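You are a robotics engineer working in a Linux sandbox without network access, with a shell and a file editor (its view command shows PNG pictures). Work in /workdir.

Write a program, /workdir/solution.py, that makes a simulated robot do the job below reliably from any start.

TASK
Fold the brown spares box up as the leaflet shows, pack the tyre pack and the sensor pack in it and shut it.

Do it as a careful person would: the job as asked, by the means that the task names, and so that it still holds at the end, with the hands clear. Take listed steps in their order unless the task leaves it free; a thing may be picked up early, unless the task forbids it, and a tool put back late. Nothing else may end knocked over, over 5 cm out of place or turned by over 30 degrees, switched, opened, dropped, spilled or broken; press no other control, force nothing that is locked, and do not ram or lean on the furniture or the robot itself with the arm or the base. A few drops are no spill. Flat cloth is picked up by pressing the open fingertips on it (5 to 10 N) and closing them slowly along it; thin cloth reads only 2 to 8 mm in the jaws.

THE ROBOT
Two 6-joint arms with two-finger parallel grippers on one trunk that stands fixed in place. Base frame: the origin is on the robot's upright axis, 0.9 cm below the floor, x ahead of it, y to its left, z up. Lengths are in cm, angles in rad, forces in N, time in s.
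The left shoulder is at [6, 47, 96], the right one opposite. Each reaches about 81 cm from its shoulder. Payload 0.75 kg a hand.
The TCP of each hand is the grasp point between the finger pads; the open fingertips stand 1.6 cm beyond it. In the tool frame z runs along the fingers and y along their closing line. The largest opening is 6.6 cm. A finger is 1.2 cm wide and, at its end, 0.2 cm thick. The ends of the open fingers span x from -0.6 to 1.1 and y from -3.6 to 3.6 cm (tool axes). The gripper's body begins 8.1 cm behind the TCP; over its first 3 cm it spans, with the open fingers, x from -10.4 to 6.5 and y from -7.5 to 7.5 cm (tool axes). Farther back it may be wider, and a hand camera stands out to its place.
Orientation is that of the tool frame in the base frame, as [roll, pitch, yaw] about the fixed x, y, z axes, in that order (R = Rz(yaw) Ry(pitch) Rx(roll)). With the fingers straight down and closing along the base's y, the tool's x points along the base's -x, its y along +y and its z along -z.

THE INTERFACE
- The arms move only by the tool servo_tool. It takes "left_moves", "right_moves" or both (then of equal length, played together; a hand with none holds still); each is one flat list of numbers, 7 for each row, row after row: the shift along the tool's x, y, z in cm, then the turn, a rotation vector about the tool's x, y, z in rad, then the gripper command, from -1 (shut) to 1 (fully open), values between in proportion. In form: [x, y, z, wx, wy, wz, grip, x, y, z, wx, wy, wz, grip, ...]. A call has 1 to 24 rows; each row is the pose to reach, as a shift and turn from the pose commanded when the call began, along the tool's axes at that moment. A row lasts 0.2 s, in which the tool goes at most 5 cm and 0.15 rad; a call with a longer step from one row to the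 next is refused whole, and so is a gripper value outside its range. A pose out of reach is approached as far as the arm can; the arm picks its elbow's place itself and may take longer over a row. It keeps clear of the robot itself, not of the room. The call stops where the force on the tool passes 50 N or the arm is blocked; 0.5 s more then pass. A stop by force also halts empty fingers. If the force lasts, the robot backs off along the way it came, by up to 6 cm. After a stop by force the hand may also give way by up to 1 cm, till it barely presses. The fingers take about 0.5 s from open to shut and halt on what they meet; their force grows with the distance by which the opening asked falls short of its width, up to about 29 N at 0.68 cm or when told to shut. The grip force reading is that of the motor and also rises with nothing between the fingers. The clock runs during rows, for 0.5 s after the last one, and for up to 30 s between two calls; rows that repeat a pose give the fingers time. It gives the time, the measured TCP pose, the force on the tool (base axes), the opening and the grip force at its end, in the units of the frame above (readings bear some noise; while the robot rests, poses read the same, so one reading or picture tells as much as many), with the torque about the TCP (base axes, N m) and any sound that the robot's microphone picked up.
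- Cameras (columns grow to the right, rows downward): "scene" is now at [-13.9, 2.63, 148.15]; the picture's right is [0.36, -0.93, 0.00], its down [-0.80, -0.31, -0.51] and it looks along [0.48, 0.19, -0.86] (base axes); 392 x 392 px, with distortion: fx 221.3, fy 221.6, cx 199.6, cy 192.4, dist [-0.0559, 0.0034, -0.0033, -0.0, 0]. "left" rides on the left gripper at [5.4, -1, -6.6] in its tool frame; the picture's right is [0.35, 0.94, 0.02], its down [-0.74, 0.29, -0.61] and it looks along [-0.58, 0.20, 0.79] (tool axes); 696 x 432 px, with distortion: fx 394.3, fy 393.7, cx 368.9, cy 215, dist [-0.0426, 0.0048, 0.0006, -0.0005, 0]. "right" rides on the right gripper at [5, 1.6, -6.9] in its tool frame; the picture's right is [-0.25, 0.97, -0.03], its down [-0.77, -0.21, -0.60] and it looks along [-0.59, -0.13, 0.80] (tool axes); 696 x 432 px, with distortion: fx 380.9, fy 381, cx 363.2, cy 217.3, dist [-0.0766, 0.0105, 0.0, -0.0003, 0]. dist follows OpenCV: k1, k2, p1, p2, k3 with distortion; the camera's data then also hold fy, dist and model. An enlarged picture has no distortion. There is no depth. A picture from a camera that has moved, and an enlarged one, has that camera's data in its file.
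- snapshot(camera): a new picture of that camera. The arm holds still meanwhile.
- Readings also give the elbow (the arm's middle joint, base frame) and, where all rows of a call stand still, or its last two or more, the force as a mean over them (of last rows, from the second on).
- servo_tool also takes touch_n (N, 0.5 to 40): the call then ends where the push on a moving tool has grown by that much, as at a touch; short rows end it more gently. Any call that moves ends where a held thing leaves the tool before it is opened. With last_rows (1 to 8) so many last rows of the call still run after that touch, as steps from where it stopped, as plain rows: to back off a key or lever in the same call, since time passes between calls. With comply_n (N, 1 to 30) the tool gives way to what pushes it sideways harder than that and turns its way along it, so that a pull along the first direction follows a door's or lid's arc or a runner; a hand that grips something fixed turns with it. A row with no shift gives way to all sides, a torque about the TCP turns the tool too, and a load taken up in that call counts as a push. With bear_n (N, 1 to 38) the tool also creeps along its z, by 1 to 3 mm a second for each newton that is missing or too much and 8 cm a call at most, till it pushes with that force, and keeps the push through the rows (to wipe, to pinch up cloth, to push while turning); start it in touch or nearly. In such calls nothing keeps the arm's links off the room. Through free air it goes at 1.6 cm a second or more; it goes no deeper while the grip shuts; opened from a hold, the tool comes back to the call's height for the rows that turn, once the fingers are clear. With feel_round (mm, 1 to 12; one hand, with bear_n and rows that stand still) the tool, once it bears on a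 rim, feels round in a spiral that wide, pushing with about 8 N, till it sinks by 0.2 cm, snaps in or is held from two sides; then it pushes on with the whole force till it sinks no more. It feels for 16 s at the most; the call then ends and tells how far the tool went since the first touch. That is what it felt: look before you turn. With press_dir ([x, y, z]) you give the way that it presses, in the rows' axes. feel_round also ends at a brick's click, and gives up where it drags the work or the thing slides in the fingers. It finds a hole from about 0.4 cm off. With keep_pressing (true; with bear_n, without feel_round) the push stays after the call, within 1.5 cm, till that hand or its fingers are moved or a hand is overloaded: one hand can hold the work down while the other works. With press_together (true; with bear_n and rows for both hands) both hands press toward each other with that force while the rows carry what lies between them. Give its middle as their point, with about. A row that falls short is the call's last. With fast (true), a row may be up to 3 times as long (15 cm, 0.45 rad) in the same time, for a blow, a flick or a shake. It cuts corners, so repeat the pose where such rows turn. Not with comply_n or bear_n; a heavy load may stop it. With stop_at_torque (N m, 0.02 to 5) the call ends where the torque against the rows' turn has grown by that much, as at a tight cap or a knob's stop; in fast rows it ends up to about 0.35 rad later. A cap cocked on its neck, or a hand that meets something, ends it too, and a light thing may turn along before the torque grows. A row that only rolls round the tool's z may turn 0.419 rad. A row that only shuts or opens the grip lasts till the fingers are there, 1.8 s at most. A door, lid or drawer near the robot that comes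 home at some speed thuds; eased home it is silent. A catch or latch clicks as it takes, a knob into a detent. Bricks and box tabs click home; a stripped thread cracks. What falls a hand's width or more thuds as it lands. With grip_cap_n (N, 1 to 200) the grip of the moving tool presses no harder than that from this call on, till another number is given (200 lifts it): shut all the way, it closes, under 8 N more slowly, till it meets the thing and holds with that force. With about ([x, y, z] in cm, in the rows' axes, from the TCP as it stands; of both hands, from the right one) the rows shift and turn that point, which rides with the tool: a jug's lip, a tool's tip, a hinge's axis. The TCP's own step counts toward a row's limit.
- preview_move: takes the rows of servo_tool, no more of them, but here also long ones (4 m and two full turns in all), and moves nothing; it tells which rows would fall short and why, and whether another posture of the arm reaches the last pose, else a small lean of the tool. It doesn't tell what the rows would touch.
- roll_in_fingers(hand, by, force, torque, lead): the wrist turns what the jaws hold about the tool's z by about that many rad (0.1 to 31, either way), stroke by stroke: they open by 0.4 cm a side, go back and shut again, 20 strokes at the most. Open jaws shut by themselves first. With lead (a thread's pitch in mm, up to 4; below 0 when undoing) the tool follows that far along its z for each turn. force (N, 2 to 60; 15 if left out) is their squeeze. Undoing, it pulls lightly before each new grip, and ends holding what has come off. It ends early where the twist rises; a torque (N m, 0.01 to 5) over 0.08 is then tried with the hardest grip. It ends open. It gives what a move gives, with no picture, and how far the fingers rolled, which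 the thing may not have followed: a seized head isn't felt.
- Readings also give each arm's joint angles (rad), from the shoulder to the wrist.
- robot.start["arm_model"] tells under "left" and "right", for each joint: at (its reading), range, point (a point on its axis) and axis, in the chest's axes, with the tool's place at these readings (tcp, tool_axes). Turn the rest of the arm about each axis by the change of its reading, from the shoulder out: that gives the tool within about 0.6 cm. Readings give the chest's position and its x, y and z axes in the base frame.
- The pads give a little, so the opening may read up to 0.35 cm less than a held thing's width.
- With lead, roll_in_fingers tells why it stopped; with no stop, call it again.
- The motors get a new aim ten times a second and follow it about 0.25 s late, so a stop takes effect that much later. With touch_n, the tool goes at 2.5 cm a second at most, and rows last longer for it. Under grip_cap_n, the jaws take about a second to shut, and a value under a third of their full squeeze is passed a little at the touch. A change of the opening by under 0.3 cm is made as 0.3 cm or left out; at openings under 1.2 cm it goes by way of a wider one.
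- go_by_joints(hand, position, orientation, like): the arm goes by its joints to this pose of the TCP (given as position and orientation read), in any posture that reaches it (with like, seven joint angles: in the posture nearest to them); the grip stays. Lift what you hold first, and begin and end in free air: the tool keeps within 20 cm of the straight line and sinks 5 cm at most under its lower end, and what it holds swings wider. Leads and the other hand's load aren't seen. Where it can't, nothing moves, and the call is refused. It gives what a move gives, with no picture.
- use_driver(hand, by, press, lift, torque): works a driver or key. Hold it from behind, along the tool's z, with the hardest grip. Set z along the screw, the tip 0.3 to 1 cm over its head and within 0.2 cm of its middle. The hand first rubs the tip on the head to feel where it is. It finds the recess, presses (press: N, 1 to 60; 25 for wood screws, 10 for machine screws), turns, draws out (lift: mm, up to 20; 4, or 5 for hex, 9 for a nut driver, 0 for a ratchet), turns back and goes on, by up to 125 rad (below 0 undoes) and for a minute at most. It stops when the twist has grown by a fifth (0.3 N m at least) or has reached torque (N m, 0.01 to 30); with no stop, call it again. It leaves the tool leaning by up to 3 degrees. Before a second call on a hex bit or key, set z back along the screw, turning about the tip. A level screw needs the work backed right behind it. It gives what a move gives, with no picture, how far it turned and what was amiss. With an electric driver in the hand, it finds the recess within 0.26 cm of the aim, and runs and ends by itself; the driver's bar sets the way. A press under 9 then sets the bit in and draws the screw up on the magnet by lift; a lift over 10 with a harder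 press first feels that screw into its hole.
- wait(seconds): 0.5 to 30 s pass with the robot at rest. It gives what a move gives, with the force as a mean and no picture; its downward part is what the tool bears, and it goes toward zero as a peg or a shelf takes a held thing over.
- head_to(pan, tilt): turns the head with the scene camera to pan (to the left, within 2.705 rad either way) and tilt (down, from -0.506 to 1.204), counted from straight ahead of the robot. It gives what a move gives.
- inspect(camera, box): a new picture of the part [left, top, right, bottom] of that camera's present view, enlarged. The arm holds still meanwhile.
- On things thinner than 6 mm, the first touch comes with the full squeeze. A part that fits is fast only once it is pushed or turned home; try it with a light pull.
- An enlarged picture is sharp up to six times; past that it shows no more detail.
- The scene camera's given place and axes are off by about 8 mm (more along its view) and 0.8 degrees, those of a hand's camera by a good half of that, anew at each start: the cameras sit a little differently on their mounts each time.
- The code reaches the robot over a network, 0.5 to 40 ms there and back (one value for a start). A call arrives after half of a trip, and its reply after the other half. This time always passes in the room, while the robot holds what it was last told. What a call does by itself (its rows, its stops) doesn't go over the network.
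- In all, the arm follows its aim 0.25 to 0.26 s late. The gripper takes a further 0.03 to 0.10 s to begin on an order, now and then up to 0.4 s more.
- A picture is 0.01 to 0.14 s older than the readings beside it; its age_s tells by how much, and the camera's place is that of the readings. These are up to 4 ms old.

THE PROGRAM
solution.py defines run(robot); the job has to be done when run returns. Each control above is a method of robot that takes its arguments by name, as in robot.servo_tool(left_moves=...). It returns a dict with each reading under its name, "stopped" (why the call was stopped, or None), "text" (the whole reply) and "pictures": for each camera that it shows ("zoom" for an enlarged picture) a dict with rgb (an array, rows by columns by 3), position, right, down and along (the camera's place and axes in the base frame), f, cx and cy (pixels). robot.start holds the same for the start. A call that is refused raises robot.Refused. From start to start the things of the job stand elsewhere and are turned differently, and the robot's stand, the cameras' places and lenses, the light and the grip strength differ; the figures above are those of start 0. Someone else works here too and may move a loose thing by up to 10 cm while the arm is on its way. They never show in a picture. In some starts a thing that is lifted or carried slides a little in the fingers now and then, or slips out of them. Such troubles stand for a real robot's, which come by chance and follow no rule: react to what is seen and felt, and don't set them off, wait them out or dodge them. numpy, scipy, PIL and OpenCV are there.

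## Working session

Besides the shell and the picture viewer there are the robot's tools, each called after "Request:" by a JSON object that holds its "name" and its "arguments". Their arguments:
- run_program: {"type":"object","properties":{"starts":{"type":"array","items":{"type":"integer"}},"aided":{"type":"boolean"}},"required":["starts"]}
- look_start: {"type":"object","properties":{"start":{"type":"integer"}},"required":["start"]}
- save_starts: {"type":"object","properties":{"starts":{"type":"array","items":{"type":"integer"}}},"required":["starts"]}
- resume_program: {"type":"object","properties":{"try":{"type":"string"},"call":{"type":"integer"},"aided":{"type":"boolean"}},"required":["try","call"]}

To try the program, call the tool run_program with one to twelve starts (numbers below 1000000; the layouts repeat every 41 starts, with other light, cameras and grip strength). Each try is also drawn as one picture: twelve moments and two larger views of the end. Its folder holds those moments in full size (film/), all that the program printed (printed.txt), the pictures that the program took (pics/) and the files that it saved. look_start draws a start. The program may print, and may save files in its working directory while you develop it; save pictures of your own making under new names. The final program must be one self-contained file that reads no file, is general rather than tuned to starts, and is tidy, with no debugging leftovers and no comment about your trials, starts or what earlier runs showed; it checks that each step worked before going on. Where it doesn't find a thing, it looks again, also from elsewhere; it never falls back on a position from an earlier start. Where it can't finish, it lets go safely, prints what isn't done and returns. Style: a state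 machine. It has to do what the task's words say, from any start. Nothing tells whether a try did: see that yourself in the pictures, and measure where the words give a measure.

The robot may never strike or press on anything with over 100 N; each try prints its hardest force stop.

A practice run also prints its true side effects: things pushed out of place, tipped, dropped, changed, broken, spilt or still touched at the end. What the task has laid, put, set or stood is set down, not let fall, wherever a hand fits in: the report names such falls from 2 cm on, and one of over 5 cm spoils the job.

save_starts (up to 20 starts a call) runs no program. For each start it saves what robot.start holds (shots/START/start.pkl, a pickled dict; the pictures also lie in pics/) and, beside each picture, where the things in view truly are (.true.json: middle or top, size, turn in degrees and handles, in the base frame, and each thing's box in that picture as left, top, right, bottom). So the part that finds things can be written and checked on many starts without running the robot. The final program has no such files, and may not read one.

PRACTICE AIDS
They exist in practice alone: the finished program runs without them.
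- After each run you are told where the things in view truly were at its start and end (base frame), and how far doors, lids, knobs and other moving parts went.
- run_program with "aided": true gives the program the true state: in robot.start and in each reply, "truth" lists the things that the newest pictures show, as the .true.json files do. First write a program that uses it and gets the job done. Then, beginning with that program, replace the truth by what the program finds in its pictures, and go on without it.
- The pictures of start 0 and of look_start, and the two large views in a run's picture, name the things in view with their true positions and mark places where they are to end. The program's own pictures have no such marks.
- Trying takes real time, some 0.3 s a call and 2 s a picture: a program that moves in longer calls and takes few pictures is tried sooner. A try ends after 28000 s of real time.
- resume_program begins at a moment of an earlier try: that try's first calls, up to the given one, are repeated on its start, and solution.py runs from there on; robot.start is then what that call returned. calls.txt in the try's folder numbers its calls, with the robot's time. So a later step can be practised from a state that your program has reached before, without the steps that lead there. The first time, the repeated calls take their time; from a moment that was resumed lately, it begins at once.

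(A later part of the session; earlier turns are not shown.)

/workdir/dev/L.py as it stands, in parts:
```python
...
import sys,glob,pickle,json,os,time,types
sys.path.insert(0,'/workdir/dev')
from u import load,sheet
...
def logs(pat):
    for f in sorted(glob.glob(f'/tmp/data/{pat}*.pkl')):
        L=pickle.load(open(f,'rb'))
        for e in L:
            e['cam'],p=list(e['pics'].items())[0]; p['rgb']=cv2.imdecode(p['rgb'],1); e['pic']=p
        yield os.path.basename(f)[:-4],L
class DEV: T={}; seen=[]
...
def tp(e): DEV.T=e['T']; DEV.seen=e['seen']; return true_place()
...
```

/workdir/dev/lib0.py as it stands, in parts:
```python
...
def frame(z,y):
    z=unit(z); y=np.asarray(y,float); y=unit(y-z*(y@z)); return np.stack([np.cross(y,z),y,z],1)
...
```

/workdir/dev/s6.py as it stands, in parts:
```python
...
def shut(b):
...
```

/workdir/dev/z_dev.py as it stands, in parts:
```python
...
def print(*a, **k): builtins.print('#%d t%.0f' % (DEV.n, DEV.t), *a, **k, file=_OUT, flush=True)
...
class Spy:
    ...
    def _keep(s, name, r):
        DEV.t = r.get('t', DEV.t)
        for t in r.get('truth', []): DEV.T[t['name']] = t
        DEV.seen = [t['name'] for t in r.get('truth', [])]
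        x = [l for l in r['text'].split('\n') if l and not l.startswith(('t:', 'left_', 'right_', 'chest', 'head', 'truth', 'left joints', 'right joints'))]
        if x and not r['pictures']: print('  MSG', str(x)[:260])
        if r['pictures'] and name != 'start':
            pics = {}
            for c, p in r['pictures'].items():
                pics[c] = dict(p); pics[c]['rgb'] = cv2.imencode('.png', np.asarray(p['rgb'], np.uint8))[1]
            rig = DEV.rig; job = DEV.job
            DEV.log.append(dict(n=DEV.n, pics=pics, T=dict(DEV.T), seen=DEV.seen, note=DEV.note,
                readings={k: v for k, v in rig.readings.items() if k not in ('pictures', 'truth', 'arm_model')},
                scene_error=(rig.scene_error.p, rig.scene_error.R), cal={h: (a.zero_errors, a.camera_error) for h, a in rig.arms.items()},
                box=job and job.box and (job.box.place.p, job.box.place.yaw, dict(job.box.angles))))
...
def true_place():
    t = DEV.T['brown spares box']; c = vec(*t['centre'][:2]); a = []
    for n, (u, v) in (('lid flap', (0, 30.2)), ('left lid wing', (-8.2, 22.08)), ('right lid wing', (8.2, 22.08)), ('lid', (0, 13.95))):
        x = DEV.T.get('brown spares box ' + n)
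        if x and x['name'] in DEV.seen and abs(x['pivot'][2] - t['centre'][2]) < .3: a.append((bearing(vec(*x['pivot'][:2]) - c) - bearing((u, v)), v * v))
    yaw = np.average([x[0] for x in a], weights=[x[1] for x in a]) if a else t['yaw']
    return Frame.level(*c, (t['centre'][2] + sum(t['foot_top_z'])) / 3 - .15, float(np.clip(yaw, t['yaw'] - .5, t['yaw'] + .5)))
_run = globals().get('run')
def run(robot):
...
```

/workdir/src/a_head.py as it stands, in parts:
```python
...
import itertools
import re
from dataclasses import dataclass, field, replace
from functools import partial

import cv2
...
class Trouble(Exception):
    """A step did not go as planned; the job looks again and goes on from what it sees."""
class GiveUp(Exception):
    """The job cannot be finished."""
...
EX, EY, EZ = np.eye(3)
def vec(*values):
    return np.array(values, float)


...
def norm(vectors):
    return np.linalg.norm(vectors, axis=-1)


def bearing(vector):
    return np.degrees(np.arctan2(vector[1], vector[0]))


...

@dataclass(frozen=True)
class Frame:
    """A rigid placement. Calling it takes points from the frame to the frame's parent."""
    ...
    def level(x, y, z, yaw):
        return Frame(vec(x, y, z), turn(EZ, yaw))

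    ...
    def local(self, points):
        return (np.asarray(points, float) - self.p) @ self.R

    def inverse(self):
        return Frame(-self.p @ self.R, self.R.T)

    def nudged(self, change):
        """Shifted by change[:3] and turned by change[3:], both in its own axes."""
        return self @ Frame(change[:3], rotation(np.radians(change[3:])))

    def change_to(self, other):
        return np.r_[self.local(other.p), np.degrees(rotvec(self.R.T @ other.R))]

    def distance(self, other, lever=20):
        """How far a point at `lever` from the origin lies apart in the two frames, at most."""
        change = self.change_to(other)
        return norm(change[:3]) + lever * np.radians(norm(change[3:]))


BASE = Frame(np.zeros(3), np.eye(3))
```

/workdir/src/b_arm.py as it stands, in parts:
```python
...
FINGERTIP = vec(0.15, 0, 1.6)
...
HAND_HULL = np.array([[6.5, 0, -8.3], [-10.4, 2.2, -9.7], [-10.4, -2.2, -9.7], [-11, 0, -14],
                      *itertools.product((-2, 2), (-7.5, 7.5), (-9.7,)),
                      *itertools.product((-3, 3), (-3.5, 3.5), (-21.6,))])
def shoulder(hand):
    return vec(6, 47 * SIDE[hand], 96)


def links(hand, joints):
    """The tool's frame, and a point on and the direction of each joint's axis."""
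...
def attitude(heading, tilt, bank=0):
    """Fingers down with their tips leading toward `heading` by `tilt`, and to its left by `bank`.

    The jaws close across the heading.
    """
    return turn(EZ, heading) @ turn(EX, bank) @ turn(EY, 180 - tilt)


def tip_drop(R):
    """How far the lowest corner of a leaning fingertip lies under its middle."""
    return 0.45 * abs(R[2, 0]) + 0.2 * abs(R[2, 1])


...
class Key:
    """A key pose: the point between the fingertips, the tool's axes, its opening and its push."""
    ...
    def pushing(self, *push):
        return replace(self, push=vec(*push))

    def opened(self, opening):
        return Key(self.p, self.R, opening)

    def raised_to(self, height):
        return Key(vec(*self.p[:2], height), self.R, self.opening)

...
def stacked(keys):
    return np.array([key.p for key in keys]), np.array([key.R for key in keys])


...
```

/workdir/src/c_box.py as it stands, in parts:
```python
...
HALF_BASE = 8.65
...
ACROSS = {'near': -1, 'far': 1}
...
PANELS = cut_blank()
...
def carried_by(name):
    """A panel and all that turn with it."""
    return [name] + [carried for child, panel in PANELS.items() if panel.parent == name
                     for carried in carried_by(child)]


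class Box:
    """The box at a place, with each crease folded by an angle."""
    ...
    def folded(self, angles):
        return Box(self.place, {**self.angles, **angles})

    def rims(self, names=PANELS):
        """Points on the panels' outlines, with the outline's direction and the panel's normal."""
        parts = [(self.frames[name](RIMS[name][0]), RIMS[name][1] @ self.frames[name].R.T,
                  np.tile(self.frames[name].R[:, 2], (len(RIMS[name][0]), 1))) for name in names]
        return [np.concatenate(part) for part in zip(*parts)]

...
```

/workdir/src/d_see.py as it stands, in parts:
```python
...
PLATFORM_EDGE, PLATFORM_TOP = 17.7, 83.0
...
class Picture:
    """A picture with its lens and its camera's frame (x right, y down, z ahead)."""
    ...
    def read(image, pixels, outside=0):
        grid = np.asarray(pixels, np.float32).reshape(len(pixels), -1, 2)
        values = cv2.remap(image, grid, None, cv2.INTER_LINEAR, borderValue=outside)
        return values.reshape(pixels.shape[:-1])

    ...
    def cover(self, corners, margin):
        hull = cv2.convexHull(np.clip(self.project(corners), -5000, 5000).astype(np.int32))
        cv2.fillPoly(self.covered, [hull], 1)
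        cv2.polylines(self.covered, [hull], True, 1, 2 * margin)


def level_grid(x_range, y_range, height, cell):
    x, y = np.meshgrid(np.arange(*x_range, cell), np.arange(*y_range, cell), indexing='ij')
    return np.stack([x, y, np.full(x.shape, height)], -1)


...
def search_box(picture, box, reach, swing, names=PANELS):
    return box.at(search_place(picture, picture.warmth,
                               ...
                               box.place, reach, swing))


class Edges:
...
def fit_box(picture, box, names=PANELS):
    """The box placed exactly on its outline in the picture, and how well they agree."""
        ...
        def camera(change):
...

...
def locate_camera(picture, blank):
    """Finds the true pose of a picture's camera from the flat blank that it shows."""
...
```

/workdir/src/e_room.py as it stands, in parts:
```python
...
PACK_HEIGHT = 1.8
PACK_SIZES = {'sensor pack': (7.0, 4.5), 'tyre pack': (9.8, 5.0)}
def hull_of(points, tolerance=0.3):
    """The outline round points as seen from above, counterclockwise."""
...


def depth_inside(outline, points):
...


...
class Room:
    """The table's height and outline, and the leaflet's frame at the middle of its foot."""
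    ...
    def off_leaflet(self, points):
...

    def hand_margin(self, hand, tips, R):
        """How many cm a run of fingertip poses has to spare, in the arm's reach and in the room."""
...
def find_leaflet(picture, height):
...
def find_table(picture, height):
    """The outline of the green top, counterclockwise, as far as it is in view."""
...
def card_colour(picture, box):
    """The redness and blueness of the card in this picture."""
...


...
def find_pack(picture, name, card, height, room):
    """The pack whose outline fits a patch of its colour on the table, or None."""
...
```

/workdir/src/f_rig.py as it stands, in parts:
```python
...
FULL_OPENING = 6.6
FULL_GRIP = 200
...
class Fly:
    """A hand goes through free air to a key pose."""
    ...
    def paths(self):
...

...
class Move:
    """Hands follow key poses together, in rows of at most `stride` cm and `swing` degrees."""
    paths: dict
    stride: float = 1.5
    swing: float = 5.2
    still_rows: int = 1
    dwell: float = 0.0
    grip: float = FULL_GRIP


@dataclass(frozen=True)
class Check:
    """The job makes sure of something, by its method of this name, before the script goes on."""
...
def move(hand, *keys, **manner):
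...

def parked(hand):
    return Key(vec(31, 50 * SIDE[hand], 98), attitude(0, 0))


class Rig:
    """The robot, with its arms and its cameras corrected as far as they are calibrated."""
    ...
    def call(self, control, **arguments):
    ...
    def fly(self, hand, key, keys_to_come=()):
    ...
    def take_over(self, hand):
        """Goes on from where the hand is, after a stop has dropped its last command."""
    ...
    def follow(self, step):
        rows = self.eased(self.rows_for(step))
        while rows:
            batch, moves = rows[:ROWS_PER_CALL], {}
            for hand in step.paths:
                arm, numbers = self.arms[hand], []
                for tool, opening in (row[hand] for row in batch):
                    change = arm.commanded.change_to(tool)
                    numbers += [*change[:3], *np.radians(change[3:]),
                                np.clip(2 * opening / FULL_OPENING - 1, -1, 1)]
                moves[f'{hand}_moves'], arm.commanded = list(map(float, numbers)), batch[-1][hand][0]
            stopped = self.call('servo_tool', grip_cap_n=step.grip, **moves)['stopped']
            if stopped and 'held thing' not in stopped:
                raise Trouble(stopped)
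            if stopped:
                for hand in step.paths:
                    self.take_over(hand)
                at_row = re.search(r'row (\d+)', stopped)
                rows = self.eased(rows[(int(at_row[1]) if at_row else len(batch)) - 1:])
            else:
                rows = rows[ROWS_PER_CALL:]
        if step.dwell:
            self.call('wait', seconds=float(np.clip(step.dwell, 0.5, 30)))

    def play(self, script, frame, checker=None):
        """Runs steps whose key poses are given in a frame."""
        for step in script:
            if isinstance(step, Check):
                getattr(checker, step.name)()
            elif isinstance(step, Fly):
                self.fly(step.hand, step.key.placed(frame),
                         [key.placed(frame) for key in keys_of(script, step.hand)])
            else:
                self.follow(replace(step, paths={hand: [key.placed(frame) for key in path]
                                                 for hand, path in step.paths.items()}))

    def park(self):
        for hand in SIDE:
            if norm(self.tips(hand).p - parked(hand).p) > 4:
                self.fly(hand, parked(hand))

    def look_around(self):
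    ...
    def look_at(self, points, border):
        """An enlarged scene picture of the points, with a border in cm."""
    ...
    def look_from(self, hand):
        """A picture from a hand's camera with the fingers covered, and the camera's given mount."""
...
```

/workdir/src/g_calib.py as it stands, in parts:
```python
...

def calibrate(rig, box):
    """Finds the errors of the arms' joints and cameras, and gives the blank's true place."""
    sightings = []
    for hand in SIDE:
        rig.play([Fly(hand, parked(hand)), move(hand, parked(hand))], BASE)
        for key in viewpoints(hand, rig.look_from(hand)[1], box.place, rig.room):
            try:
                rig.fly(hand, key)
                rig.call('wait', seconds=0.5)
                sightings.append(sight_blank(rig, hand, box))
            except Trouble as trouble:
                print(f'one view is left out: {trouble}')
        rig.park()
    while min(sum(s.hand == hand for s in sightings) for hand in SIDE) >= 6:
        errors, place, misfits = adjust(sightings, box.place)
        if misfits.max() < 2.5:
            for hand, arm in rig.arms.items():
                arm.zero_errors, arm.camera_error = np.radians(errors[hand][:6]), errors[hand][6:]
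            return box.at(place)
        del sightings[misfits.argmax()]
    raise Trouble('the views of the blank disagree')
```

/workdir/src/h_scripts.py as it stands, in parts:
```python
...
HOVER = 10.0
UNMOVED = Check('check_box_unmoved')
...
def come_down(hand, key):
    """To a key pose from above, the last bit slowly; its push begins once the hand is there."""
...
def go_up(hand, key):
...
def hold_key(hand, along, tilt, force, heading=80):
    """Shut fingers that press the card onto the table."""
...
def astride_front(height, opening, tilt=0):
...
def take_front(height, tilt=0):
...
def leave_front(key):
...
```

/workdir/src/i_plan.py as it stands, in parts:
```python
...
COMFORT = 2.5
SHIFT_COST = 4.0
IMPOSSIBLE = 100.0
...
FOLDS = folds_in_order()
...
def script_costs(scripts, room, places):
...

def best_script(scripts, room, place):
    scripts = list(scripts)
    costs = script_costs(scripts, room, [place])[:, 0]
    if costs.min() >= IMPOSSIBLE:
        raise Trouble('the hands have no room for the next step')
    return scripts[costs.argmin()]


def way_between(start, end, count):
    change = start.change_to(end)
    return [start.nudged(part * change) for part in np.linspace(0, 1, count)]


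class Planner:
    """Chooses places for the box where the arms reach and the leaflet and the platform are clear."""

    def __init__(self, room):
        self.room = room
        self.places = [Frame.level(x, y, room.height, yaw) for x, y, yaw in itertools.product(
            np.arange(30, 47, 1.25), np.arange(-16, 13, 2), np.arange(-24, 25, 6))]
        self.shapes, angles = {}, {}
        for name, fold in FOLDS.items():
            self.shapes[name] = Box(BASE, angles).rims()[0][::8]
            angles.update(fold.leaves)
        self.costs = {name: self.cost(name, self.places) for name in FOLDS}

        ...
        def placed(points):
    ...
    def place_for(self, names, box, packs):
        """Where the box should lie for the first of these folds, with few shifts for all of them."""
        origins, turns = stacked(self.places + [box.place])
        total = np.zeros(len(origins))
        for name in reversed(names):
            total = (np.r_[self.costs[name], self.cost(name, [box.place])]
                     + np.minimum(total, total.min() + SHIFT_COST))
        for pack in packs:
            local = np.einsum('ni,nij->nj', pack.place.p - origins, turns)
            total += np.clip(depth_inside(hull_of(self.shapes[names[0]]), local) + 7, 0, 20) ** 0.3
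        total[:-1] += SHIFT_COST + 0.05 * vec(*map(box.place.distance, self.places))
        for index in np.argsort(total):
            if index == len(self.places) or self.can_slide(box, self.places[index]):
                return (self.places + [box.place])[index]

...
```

```bash
cd /workdir/src && cat >> h_scripts.py <<'EOF'
# ---------------------------------------------------------------- moving things, in the base frame

PACK_GRIP = 6
PACK_SEATS = {'sensor pack': 3.4, 'tyre pack': -2.9}


def way_between(start, end, count):
    change = start.change_to(end)
    return [start.nudged(part * change) for part in np.linspace(0, 1, count)]


def slide_script(presses, way, check):
    """Fingertips press on a thing and slide it along a way; the presses are in the thing's frame."""
    def dragging(key):
        keys = [key.placed(place) for place in way]
        travel = keys[-1].p - keys[0].p
        return [k.pushing(*(k.push + 0.4 * norm(k.push) * travel / max(norm(travel), 2))) for k in keys]

    down = [step for hand, key in presses.items() for step in come_down(hand, key)]
    up = [step for hand, key in presses.items() for step in go_up(hand, key)]
    return [*placed(down, way[0]), *check,
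            Move({hand: dragging(key) for hand, key in presses.items()}, stride=1, swing=2),
            *placed(up, way[-1])]


def blank_slide_scripts(box, goal):
    way = way_between(box.place, goal, 6)
    flat_front = box.angles['wall top'] + box.angles['inner wall'] + box.angles['front wall'] < 10
    for along, tilt, lid_along, heading in itertools.product(
            (0, -11, -17) if flat_front else (0,), (28, 42), (20, 12), (70, 100, 40)):
        yield slide_script({'left': hold_key('left', lid_along, 25, 7, heading),
                            'right': hold_key('right', along, tilt, 7)}, way, [UNMOVED])


def one_hand_slide_scripts(box, goal):
    """Brings the blank toward the goal without turning it, which would take both hands."""
    for part, heading, tilt in itertools.product((0.7, 0.4), (70, 100, 40), (15, 35)):
        part_way = Frame(box.place.p + part * (goal.p - box.place.p), box.place.R)
        press = replace(hold_key('left', 6, tilt, 9, heading), opening=FULL_OPENING)
        yield slide_script({'left': press}, way_between(box.place, part_way, 4), [UNMOVED])


def tray_slide_scripts(box, goal):
    for tilt in (0, 15, -15):
        hold = astride_front(3, 0, tilt)
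        yield [*placed(take_front(3, tilt), box.place),
               move('right', *map(hold.placed, way_between(box.place, goal, 6)), stride=1, swing=2),
               *placed(leave_front(hold), goal)]


def pack_slide_scripts(pack, spot):
    for hand, tilt, aside in itertools.product(('right', 'left'), (12, 28, 38, 45, 52), (0, 20, -20)):
        R = attitude(bearing(pack.place.p - shoulder(hand)) + aside, tilt)
        press = Key(vec(0, 0, PACK_HEIGHT + tip_drop(R)), R, 2.5, -5 * EZ)
        script = slide_script({hand: press}, way_between(Frame(pack.place.p, BASE.R),
                                                         Frame(spot, BASE.R), 4), [])
        over = press.raised_to(5).placed(Frame(pack.place.p, BASE.R))
        yield [script[0], move(hand, over, stride=2), Check('check_pack_unmoved'), *script[1:]]


def packing_scripts(pack, seat):
    """Takes a pack across its width, carries it low and sets it down on its seat in the box."""
    for tilt, taken, laid in ((22, 0, 90), (22, 180, 90), (10, 0, 90), (10, 180, 90),
                              (0, 0, -90), (0, 180, -90)):
        def on_table(height, opening=0.0):
            return Key(vec(0, 0, height), attitude(taken, tilt), opening).placed(pack.place)

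        def in_box(height, opening=0.0):
            return Key(vec(0, 0, height), attitude(laid, tilt), opening).placed(seat)

        loose = pack.size[1] + 1
        yield [Fly('right', on_table(HOVER)), move('right', on_table(4.5, FULL_OPENING), stride=2),
               Check('check_pack_unmoved'), move('right', on_table(0.55, FULL_OPENING), stride=1),
               move('right', on_table(0.55), still_rows=7, grip=PACK_GRIP), Check('check_pack_held'),
               move('right', on_table(2), stride=1, grip=PACK_GRIP, carrying=True),
               move('right', on_table(7.4), in_box(7.4), stride=3, swing=8, grip=PACK_GRIP, carrying=True),
               move('right', in_box(0.85), grip=PACK_GRIP, carrying=True),
               move('right', *[in_box(0.85, loose)] * 3, in_box(HOVER, loose), stride=2)]


EOF
python3 - <<'EOF'
s=open('i_plan.py').read()
a=s.index('def way_between'); b=s.index('class Planner')
s=s[:a]+s[b:]
s=s.replace("SHIFT_COST = 4.0","SHIFT_COST = 6.0").replace('''def best_script(scripts, room, place):
    scripts = list(scripts)
    costs = script_costs(scripts, room, [place])[:, 0]
    if costs.min() >= IMPOSSIBLE:
        raise Trouble('the hands have no room for the next step')
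    return scripts[costs.argmin()]
''','''def best_script(scripts, room, place=BASE):
    """The script that suits the place best, in the base frame, or None if none can be done."""
    scripts = list(scripts)
    costs = script_costs(scripts, room, [place])[:, 0]
    return placed(scripts[costs.argmin()], place) if costs.min() < IMPOSSIBLE else None


def table_used(box, script):
    """Points in the box frame where the card or the fingers come low enough to meet a pack."""
    tips = [key.p + side * key.R[:, 1] * key.opening / 2
            for hand in SIDE for key in keys_of(script, hand) for side in (1, -1)]
    points = np.r_[box.rims()[0], tips]
    return points[points[:, 2] < PACK_HEIGHT + 1.5]
''').replace('''        self.shapes, angles = {}, {}
        for name, fold in FOLDS.items():
            self.shapes[name] = Box(BASE, angles).rims()[0][::8]
''','''        self.shapes, self.areas, angles = {}, {}, {}
        for name, fold in FOLDS.items():
            self.shapes[name] = Box(BASE, angles).rims()[0][::8]
            self.areas[name] = hull_of(table_used(Box(BASE, angles), next(fold.scripts())))
''').replace("hull_of(self.shapes[names[0]])","self.areas[names[0]]")
s=s.rstrip()+'''

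    def area_for(self, name, places):
        """The outline on the table that a fold needs free, with the box at all of these places."""
        outline = np.c_[self.areas[name], np.zeros(len(self.areas[name]))]
        return hull_of(np.concatenate([place(outline) for place in places]))

    def spot_for(self, pack, others, area, box_area):
        """A near spot for a pack: out of the area, in easy reach, and with a free way to it."""
        room, start = self.room, pack.place.p
        spots = level_grid((27, 62), (-56, 5), room.height, 1).reshape(-1, 3)
        corners = spots[:, None] + pack.corners()[::2] - start
        ways = start + np.linspace(0.1, 1, 10)[:, None, None] * (spots - start)

        def short_of(needed, distance):
            return np.maximum(needed - distance, 0)

        cost = (0.1 * norm(spots - start)
                + 3 * short_of(4, -depth_inside(area, corners).max(1))
                + 3 * short_of(5, depth_inside(room.table, spots))
                + 5 * short_of(min(8, room.off_leaflet(start)), room.off_leaflet(ways).min(0))
                + 0.3 * short_of(5, -depth_inside(box_area, ways).max(0))
                + 0.4 * short_of(norm((spots - shoulder('right'))[:, :2]), 48))
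        for other in others:
            cost += (short_of(11, norm(spots - other.place.p))
                     + 0.7 * short_of(9, norm(ways - other.place.p).min(0)))
        return spots[cost.argmin()]


'''
open('i_plan.py','w').write(s)
s=open('f_rig.py').read()
a=s.index('    def play('); b=s.index('    def park(')
s=s[:a]+'''    def play(self, script, checker=None):
        for step in script:
            if isinstance(step, Check):
                getattr(checker, step.name)()
            elif isinstance(step, Fly):
                self.fly(step.hand, step.key, keys_of(script, step.hand))
            else:
                self.follow(step)

    def is_parked(self, hand):
        return norm(self.tips(hand).p - parked(hand).p) < 4

    def back_off(self, hand):
        """Eases the hand's push and its grip, and draws it out the way that its fingers point."""
        self.arms[hand].key = None
        self.take_over(hand)
        now = self.arms[hand].key
        gripping = now.opening > 0.15 and self.readings[f'{hand}_grasp_force'] > 2
        loose = now.opened(min(now.opening + 1.5 * gripping, FULL_OPENING))
        for back, up in ((14, 0), (8, 4), (0, 10), (3, 3)):
            out = replace(loose, p=loose.p - back * loose.R[:, 2] + up * EZ)
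            if self.room.hand_margin(hand, *stacked([out])) > 0:
                return self.follow(move(hand, loose, loose, loose, out))

    def cover_arms(self, picture):
        for hand, arm in self.arms.items():
            tool, points, _ = links(hand, arm.read_joints + arm.zero_errors)
            scale = picture.focal[0] / norm(tool.p - picture.camera.p)
            picture.cover(tool(FINGERTIP + np.r_[HAND_HULL, [[0, 3.6, 0], [0, -3.6, 0]]]), int(1.5 * scale))
            picture.cover(points[2:4], int(6 * scale))

'''+s[b:]
s=s.replace("if norm(self.tips(hand).p - parked(hand).p) > 4:","if not self.is_parked(hand):")
s=s.replace('''def parked(''','''def placed(script, frame):
    """A script whose key poses are given in a frame, taken to that frame's parent."""
    return [Fly(step.hand, step.key.placed(frame)) if isinstance(step, Fly) else
            replace(step, paths={hand: [key.placed(frame) for key in path]
                                 for hand, path in step.paths.items()}) for step in script]


def parked(''').replace('''    grip: float = FULL_GRIP
''','''    grip: float = FULL_GRIP
    carrying: bool = False
''').replace("if stopped and 'held thing' not in stopped:","if stopped and (step.carrying or 'held thing' not in stopped):")
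open('f_rig.py','w').write(s)
s=open('g_calib.py').read()
s=s.replace("move(hand, parked(hand))], BASE)","move(hand, parked(hand))])")
open('g_calib.py','w').write(s)
EOF
cat > j_job.py <<'EOF'
# ---------------------------------------------------------------- the job

@dataclass
class Creasing:
    """How far and how long a kind of crease is overfolded, to rest between `least` and `aim`."""
    least: float
    aim: float
    top: float
    dwell: float

    def learn(self, rest):
        wanted = self.top + np.clip((self.aim - rest) / 0.7, -12, 16)
        self.top = min(wanted, 168)
        self.dwell = min(self.dwell + 2 * (wanted - self.top), 30)


SIDES = [f'{side} side' for side in ACROSS]
FRONT_EARS = [f'{side} front ear' for side in ACROSS]
BACK_EARS = [f'{side} back ear' for side in ACROSS]
WINGS = [f'{side} wing' for side in ACROSS]
FRONT = ['front wall', 'wall top', 'inner wall']
MOST_TRIES = {'survey': 3, 'calibrate': 3, 'look': 90, 'clear': 12, 'shift': 14, 'pack': 8,
              'recover': 14}
MOST_TRIES_PER_FOLD = 6


class Job:
    """The state machine. Each state is a method that does its part and returns the next state."""

    def __init__(self, robot):
        self.rig = Rig(robot)
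        self.box = self.planner = self.goal = self.fold_name = self.pack_name = None
        self.packs, self.unsure, self.tries = {}, [], Counter()
        self.locked = False
        self.creasing = {'side': Creasing(82, 87, 150, 12), 'front ear': Creasing(80, 86, 144, 3),
                         'back ear': Creasing(87, 92, 154, 3), 'wing': Creasing(87, 93, 156, 8),
                         'flap': Creasing(48, 57, 110, 0.5)}

    def run(self):
        state = self.survey
        while state:
            try:
                self.count_try(state.__name__)
                state = state()
            except Trouble as trouble:
                print(f'{state.__name__}: {trouble}')
                state = self.recover
            except GiveUp as reason:
                state = self.give_up(reason)

    def count_try(self, state):
        name = self.fold_name if state == 'fold' else state
        self.tries[name] += 1
        if self.tries[name] > MOST_TRIES.get(name, MOST_TRIES_PER_FOLD):
            raise GiveUp(f'"{name}" was tried too often')

    # -- what is known

    def is_rolled(self):
        angles = self.box.angles
        return angles['front wall'] > 78 and angles['wall top'] + angles['inner wall'] > 155

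    def is_folded(self, name):
        angles = self.box.angles
        if self.is_rolled() and name in (*SIDES, *FRONT_EARS, *FRONT, 'roll'):
            return True
        if self.creasing_of(name):
            return angles[name] >= self.creasing_of(name).least - 2 * max(self.tries[name] - 2, 0)
        return {'inner wall': angles['wall top'] + angles['inner wall'] > 48,
                'front wall': angles['front wall'] > 13,
                'roll': False,
                'lock': self.locked and self.is_rolled(),
                'lid': angles['back wall'] + angles['lid'] > 10,
                'back wall': angles['back wall'] > 34,
                'shut': angles['back wall'] > 80 and angles['back wall'] + angles['lid'] > 176}[name]

    def creasing_of(self, name):
        return self.creasing.get(name.removeprefix('near ').removeprefix('far '))

    def folds_left(self):
        return [name for name in FOLDS if not self.is_folded(name)]

    def is_packed(self, name):
        return (name in self.packs and
                abs(self.box.place.local(self.packs[name].corners())[:, :2]).max() < HALF_BASE - 1)

    def packs_outside(self):
        return {name: pack for name, pack in self.packs.items()
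                if abs(self.box.place.local(pack.place.p)[:2]).max() > HALF_BASE}

    def work_area(self):
        return self.planner.area_for(self.fold_name, way_between(self.box.place, self.goal, 5))

    # -- states

    def survey(self):
        """Finds the blank, the table and the leaflet, to a few cm."""
        rig, height = self.rig, PLATFORM_TOP - 9
        rig.park()
        rig.call('head_to', pan=(0.15, 0.35, -0.05)[self.tries['survey'] - 1], tilt=0.98)
        blank = search_box(rig.look_around(), Box(Frame.level(42, 12, height, 0)), reach=32, swing=50)
        self.box, agreement = fit_box(rig.overview, blank)
        if agreement < 0.6:
            return self.survey
        rig.room = find_room(rig.overview, self.box)
        return self.calibrate

    def calibrate(self):
        """Ties the arms and all three cameras to the blank, which also tells the table's height."""
        rig = self.rig
        blank = calibrate_arms(rig, self.box)
        picture = rig.look_at(self.box.rims()[0], 5)
        unmoved = fit_box(picture, search_box(picture, self.box, 12, 8))[0].place.distance(self.box.place) < 1.5
        given = picture.camera
        if not unmoved or locate_camera(picture, blank)[0] < 0.6:
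            return self.survey
        rig.scene_error = picture.camera @ given.inverse() @ rig.scene_error
        self.box, rig.room = blank, find_room(rig.look_around(), blank)
        self.planner = Planner(rig.room)
        return self.look

    def look(self):
        """With the hands out of the way, measures the box and the packs."""
        self.rig.park()
        self.see_box()
        if self.box.angles['back wall'] + self.box.angles['lid'] < 100:
            self.see_packs()
        return self.decide

    def decide(self):
        folds = self.folds_left()
        if 'shut' not in folds:
            print('The box is folded, packed and shut.')
            return None
        self.fold_name, outside = folds[0], self.packs_outside()
        self.goal = self.planner.place_for(folds, self.box, outside.values())
        in_the_way = [name for name, pack in outside.items()
                      if depth_inside(self.work_area(), pack.corners()).max() > -1.5]
        if in_the_way:
            self.pack_name = min(in_the_way, key=lambda name: outside[name].place.p[1])
            return self.clear
        if self.goal is not self.box.place:
            return self.shift
        self.pack_name = next((name for name in PACK_SIZES if not self.is_packed(name)), None)
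        return self.pack if self.fold_name == 'shut' and self.pack_name else self.fold

    def clear(self):
        """Slides a pack to where it is out of the way and easy to take."""
        others = self.packs_outside()
        pack = others.pop(self.pack_name, self.packs[self.pack_name])
        spot = self.planner.spot_for(pack, others.values(), self.work_area(),
                                     self.planner.area_for(self.fold_name, [self.box.place]))
        self.play_best(pack_slide_scripts(pack, spot))
        return self.look

    def shift(self):
        """Slides the box to where both arms can work on it."""
        if self.is_rolled():
            self.play_best(tray_slide_scripts(self.box, self.goal))
        else:
            self.play_best(blank_slide_scripts(self.box, self.goal),
                           one_hand_slide_scripts(self.box, self.goal))
        return self.look

    def fold(self):
        name, angles, creasing = self.fold_name, self.box.angles, self.creasing_of(self.fold_name)
        manner = dict(now=angles[name], top=creasing.top, dwell=creasing.dwell) if creasing else {}
        if name.endswith('ear'):
            manner['side_angle'] = angles[PANELS[name].parent]
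        if name == 'roll':
            self.rig.clicks = 0
        self.unsure = list(FOLDS[name].leaves)
        self.play_best(placed(script, self.box.place) for script in FOLDS[name].scripts(**manner))
        self.locked = self.rig.clicks >= 2 or self.tries['lock'] >= 3
        self.box = self.box.folded(FOLDS[name].leaves)
        self.look()
        if creasing and self.box.angles[name] > 0.6 * creasing.aim:
            creasing.learn(self.box.angles[name])
        return self.decide

    def pack(self):
        if self.pack_name not in self.packs:
            raise GiveUp(f'the {self.pack_name} is nowhere to be seen')
        seat = self.box.place @ Frame.level(PACK_SEATS[self.pack_name], 0, 0, 0)
        script = best_script(packing_scripts(self.packs[self.pack_name], seat), self.rig.room)
        if script is None:
            return self.clear
        self.rig.play(script, self)
        return self.look

    def recover(self):
        self.let_go()
        return self.look if self.planner else self.survey

    def give_up(self, reason):
        self.let_go()
        left = self.folds_left() + [name for name in PACK_SIZES if not self.is_packed(name)] \
            if self.planner else ['everything']
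        print(f'Stopped, because {reason}. Not done: {", ".join(left)}.')

    # -- parts of the states

    def play_best(self, *choices):
        for scripts in choices:
            script = best_script(scripts, self.rig.room)
            if script:
                return self.rig.play(script, self)
        raise Trouble('the hands have no room for the next step')

    def let_go(self):
        for hand in SIDE:
            if self.planner and not self.rig.is_parked(hand):
                with suppress(Trouble):
                    self.rig.back_off(hand)
        with suppress(Trouble):
            self.rig.park()

    def see_box(self):
        rig = self.rig
        doubtful = {carried for name in self.unsure for carried in carried_by(name)}
        sure = [name for name in PANELS if name not in doubtful]
        box, agreement = self.box, 0
        with suppress(Trouble):
            box, agreement = fit_box(rig.look_at(self.box.rims()[0], 3), self.box, sure)
        if agreement < 0.7:
            box = search_box(rig.look_around(), self.box, 40, 50, sure)
            picture = rig.look_at(box.rims()[0], 4)
            box, agreement = fit_box(picture, search_box(picture, box, 4, 4, sure), sure)
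        if agreement < 0.4:
            raise Trouble('the box does not look as expected')
        self.box = box
        if self.unsure:
            self.see_angles()
        self.unsure = []

    def see_angles(self):
        pass

    def see_packs(self):
        rig, room = self.rig, self.rig.room
        picture = rig.look_at(np.r_[level_grid((22, 63), (-50, 16), room.height, 20),
                                    self.box.rims(['base'])[0]], 1)
        card, self.packs = card_colour(picture, self.box), {}
        for name in PACK_SIZES:
            pack = find_pack(picture, name, card, room.height, room)
            if pack:
                self.packs[name] = pack

    # -- checks within scripts

    def check_box_unmoved(self):
        picture = self.rig.look_at(self.box.rims()[0], 3)
        self.rig.cover_arms(picture)
        box, agreement = fit_box(picture, self.box)
        if agreement < 0.45 or box.place.distance(self.box.place) > 0.6:
            raise Trouble('the box has moved')

    def check_pack_unmoved(self):
        hand = next(hand for hand in SIDE if not self.rig.is_parked(hand))
        self.rig.look_from(hand)
        self.rig.look_at(self.packs[self.pack_name].corners(), 12)

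    def check_pack_held(self):
        if abs(self.rig.tips('right').opening - self.packs[self.pack_name].size[1]) > 1:
            raise Trouble(f'the {self.pack_name} is not in the fingers')

    def check_wall_held(self):
        if not 0.4 < self.rig.tips('right').opening < 1.5:
            raise Trouble('the front wall is not in the fingers')


def run(robot):
    Job(robot).run()
EOF
python3 - <<'EOF'
s=open('a_head.py').read()
s=s.replace("import re\n","import re\nfrom collections import Counter\nfrom contextlib import suppress\n")
open('a_head.py','w').write(s)
s=open('g_calib.py').read()
s=s.replace("def calibrate(","def calibrate_arms(")
open('g_calib.py','w').write(s)
s=open('j_job.py').read()
s=s.replace("'look': 90,","'look': 90, 'decide': 120,")
open('j_job.py','w').write(s)
s=open('e_room.py').read()
s=s.replace('''@dataclass(frozen=True)
class Pack:''','''def find_room(picture, blank):
    height = blank.place.p[2]
    table = find_table(picture, height)
    picture.cover(blank.rims()[0], 2)
    return Room(height, table, find_leaflet(picture, height))


@dataclass(frozen=True)
class Pack:''')
open('e_room.py','w').write(s)
s=open('../dev/z_dev.py').read()
s=s.replace("_run = globals()","""SHORT = {'near side': 'nS', 'far side': 'fS', 'near back ear': 'nB', 'far back ear': 'fB', 'near front ear': 'nF', 'far front ear': 'fF', 'front wall': 'FW', 'wall top': 'WT', 'inner wall': 'IW', 'near wing': 'nW', 'far wing': 'fW', 'flap': 'FL', 'back wall': 'BW', 'lid': 'LID'}
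def tname(n): return 'brown spares box ' + n.replace('near', 'left').replace('far', 'right').replace('wing', 'lid wing').replace('flap', 'lid flap')
def true_angles(): return {n: DEV.T[tname(n)]['now'] for n in SHORT if tname(n) in DEV.T}
_run = globals()""")
s+='''
def _wrap(cls, name, before=None, after=None):
    f = getattr(cls, name)
    def g(s, *a, **k):
        if before: before(s)
        r = f(s, *a, **k)
        if after: after(s, r)
        return r
    g.__name__ = name; setattr(cls, name, g)
DEV.last = {}; DEV.off = None; DEV.place = None
def _cal(s, r):
    if s.planner and DEV.T:
        DEV.off = s.box.place @ true_place().inverse(); print('cal', true_place().change_to(s.box.place)[[0, 1, 2, 5]])
    if s.planner: print('leaflet', s.rig.room.leaflet.p[:2].round(), round(s.rig.room.leaflet.yaw))
def _dec(s, r):
    T = true_angles() if DEV.T else {}; o = []
    for n, k in SHORT.items():
        a = s.box.angles[n]; t = T.get(n, a); l = DEV.last.get(n, (0, 0))
        if abs(a - l[0]) > 2.5 or abs(t - l[1]) > 2.5: DEV.last[n] = (a, t); o.append('%s=%.0f' % (k, a) + ('(%.0f)' % t if abs(a - t) > 1.5 else ''))
    p = s.box.place
    if DEV.place is None or p.distance(DEV.place) > .5: o.append('at %.1f %.1f %.0f' % (*p.p[:2], p.yaw))
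    DEV.place = p
    if DEV.off:
        e = (DEV.off @ true_place()).change_to(p)[[0, 1, 5]]
        if abs(e[:2]).max() > .2 or abs(e[2]) > .8: o.append('ERR%s' % e)
    nm = r and r.__name__
    print(*o, '>', {'fold': s.fold_name, 'shift': s.goal and 'shift %.0f %.0f %.0f' % (*s.goal.p[:2], s.goal.yaw)}.get(nm) or '%s %s' % (nm, s.pack_name in s.packs and (s.pack_name[0] + str(s.packs[s.pack_name].place.p[:2].round()))))
_wrap(Job, '__init__', after=lambda s, r: setattr(DEV, 'job', s))
_wrap(Job, 'calibrate', after=_cal); _wrap(Job, 'decide', after=_dec)
for _n in ('survey', 'calibrate', 'see_box', 'see_angles', 'see_packs', 'check_box_unmoved', 'check_pack_unmoved'):
    _wrap(Job, _n, before=lambda s, n=_n: setattr(DEV, 'note', (n, s.fold_name, s.pack_name, list(s.unsure))))
'''
s=s.replace("        if x and not r['pictures']: print('  MSG', str(x)[:260])","        x = [l for l in x if 'held thing' not in l]\n        if x and not r['pictures']: print('  MSG', str(x)[:200])")
open('../dev/z_dev.py','w').write(s)
open('../dev/x2.py','w').write('''
def see_angles(s):
    DEV.note=('see_angles', s.fold_name, s.pack_name, list(s.unsure))
    lid=any(n in carried_by('back wall') for n in s.unsure)
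    b=s.box; names=carried_by('back wall') if lid else [n for n in PANELS if n not in carried_by('back wall')]
    s.rig.look_at(b.rims(names)[0],3)
    for n in s.unsure:
        if tname(n) not in DEV.seen: DEV.note=('extra',); s.rig.look_at(b.frames[n](PANELS[n].outline),5)
    s.box=b.folded(true_angles())
Job.see_angles=see_angles
def cpu(s):
    DEV.note=('check_pack_unmoved', s.fold_name, s.pack_name, (s.packs[s.pack_name].place.p,s.packs[s.pack_name].place.yaw,s.packs[s.pack_name].size))
    s.rig.look_from(next(hand for hand in SIDE if not s.rig.is_parked(hand))); s.rig.look_at(s.packs[s.pack_name].corners(), 12)
    if norm((DEV.T[s.pack_name]['centre']-s.packs[s.pack_name].place.p)[:2])>1.5: raise Trouble('pack moved')
Job.check_pack_unmoved=cpu
''')
EOF
/workdir/dev/mk dev x2.py; cd /workdir; cat > /tmp/t.py <<'EOF'
import sys; sys.path.insert(0,'/workdir/dev')
from L import *
for name,Lg in logs('056_start18'):
    e=Lg[-2]; box=Box(tp(e)); p=Picture(e['pic']); g=p.camera; print(locate_camera(p,box)[0],g.change_to(p.camera)); D=p.camera@g.inverse()
    b,a=fit_box(p,box); print(box.place.change_to(b.place),a)
    o=Picture(Lg[0]['pic']); o.camera=D@o.camera; room=find_room(o,box)
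    p=Picture(Lg[-1]['pic']); p.camera=D@p.camera
    for n in PACK_SIZES:
        k=find_pack(p,n,card_colour(p,box),room.height,room); print(k and (k.place.p,k.place.yaw,k.size),Lg[-1]['T'][n])
        for f in (pack_slide_scripts(k,k.place.p+5*EX),packing_scripts(k,box.place)): print(best_script(f,room) is not None)
    goal=Frame.level(40,-6,room.height,0)
    for f in (blank_slide_scripts,one_hand_slide_scripts,tray_slide_scripts): print(best_script(f(box,goal),room) is not None)
EOF
python3 /tmp/t.py
```

```text
0.7948717948717948 [ 0.03 -0.54 -0.59 -0.08 -0.34  0.  ]
[-0.02 -0.    0.    0.    0.    0.03] 0.8806682577565632
(array([ 40.55, -24.26,  74.58]), np.float64(103.68419553009326), array([6.72, 4.1 ])) {'name': 'sensor pack', 'centre': [40.4, -24.4, 75.4], 'size': [7.1, 4.5, 1.7], 'yaw': 104.0, 'tilt': 0, 'foot_top_z': [74.6, 76.2]}
True
True
None {'name': 'tyre pack', 'centre': [34.4, -36.0, 75.5], 'size': [10.2, 5.2, 1.8], 'yaw': -93.0, 'tilt': 0, 'foot_top_z': [74.6, 76.4]}Traceback (most recent call last):
  File "/tmp/t.py", line 10, in <module>
    for f in (pack_slide_scripts(k,k.place.p+5*EX),packing_scripts(k,box.place)): print(best_script(f,room) is not None)
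                                   ^^^^^^^
AttributeError: 'NoneType' object has no attribute 'place'
```

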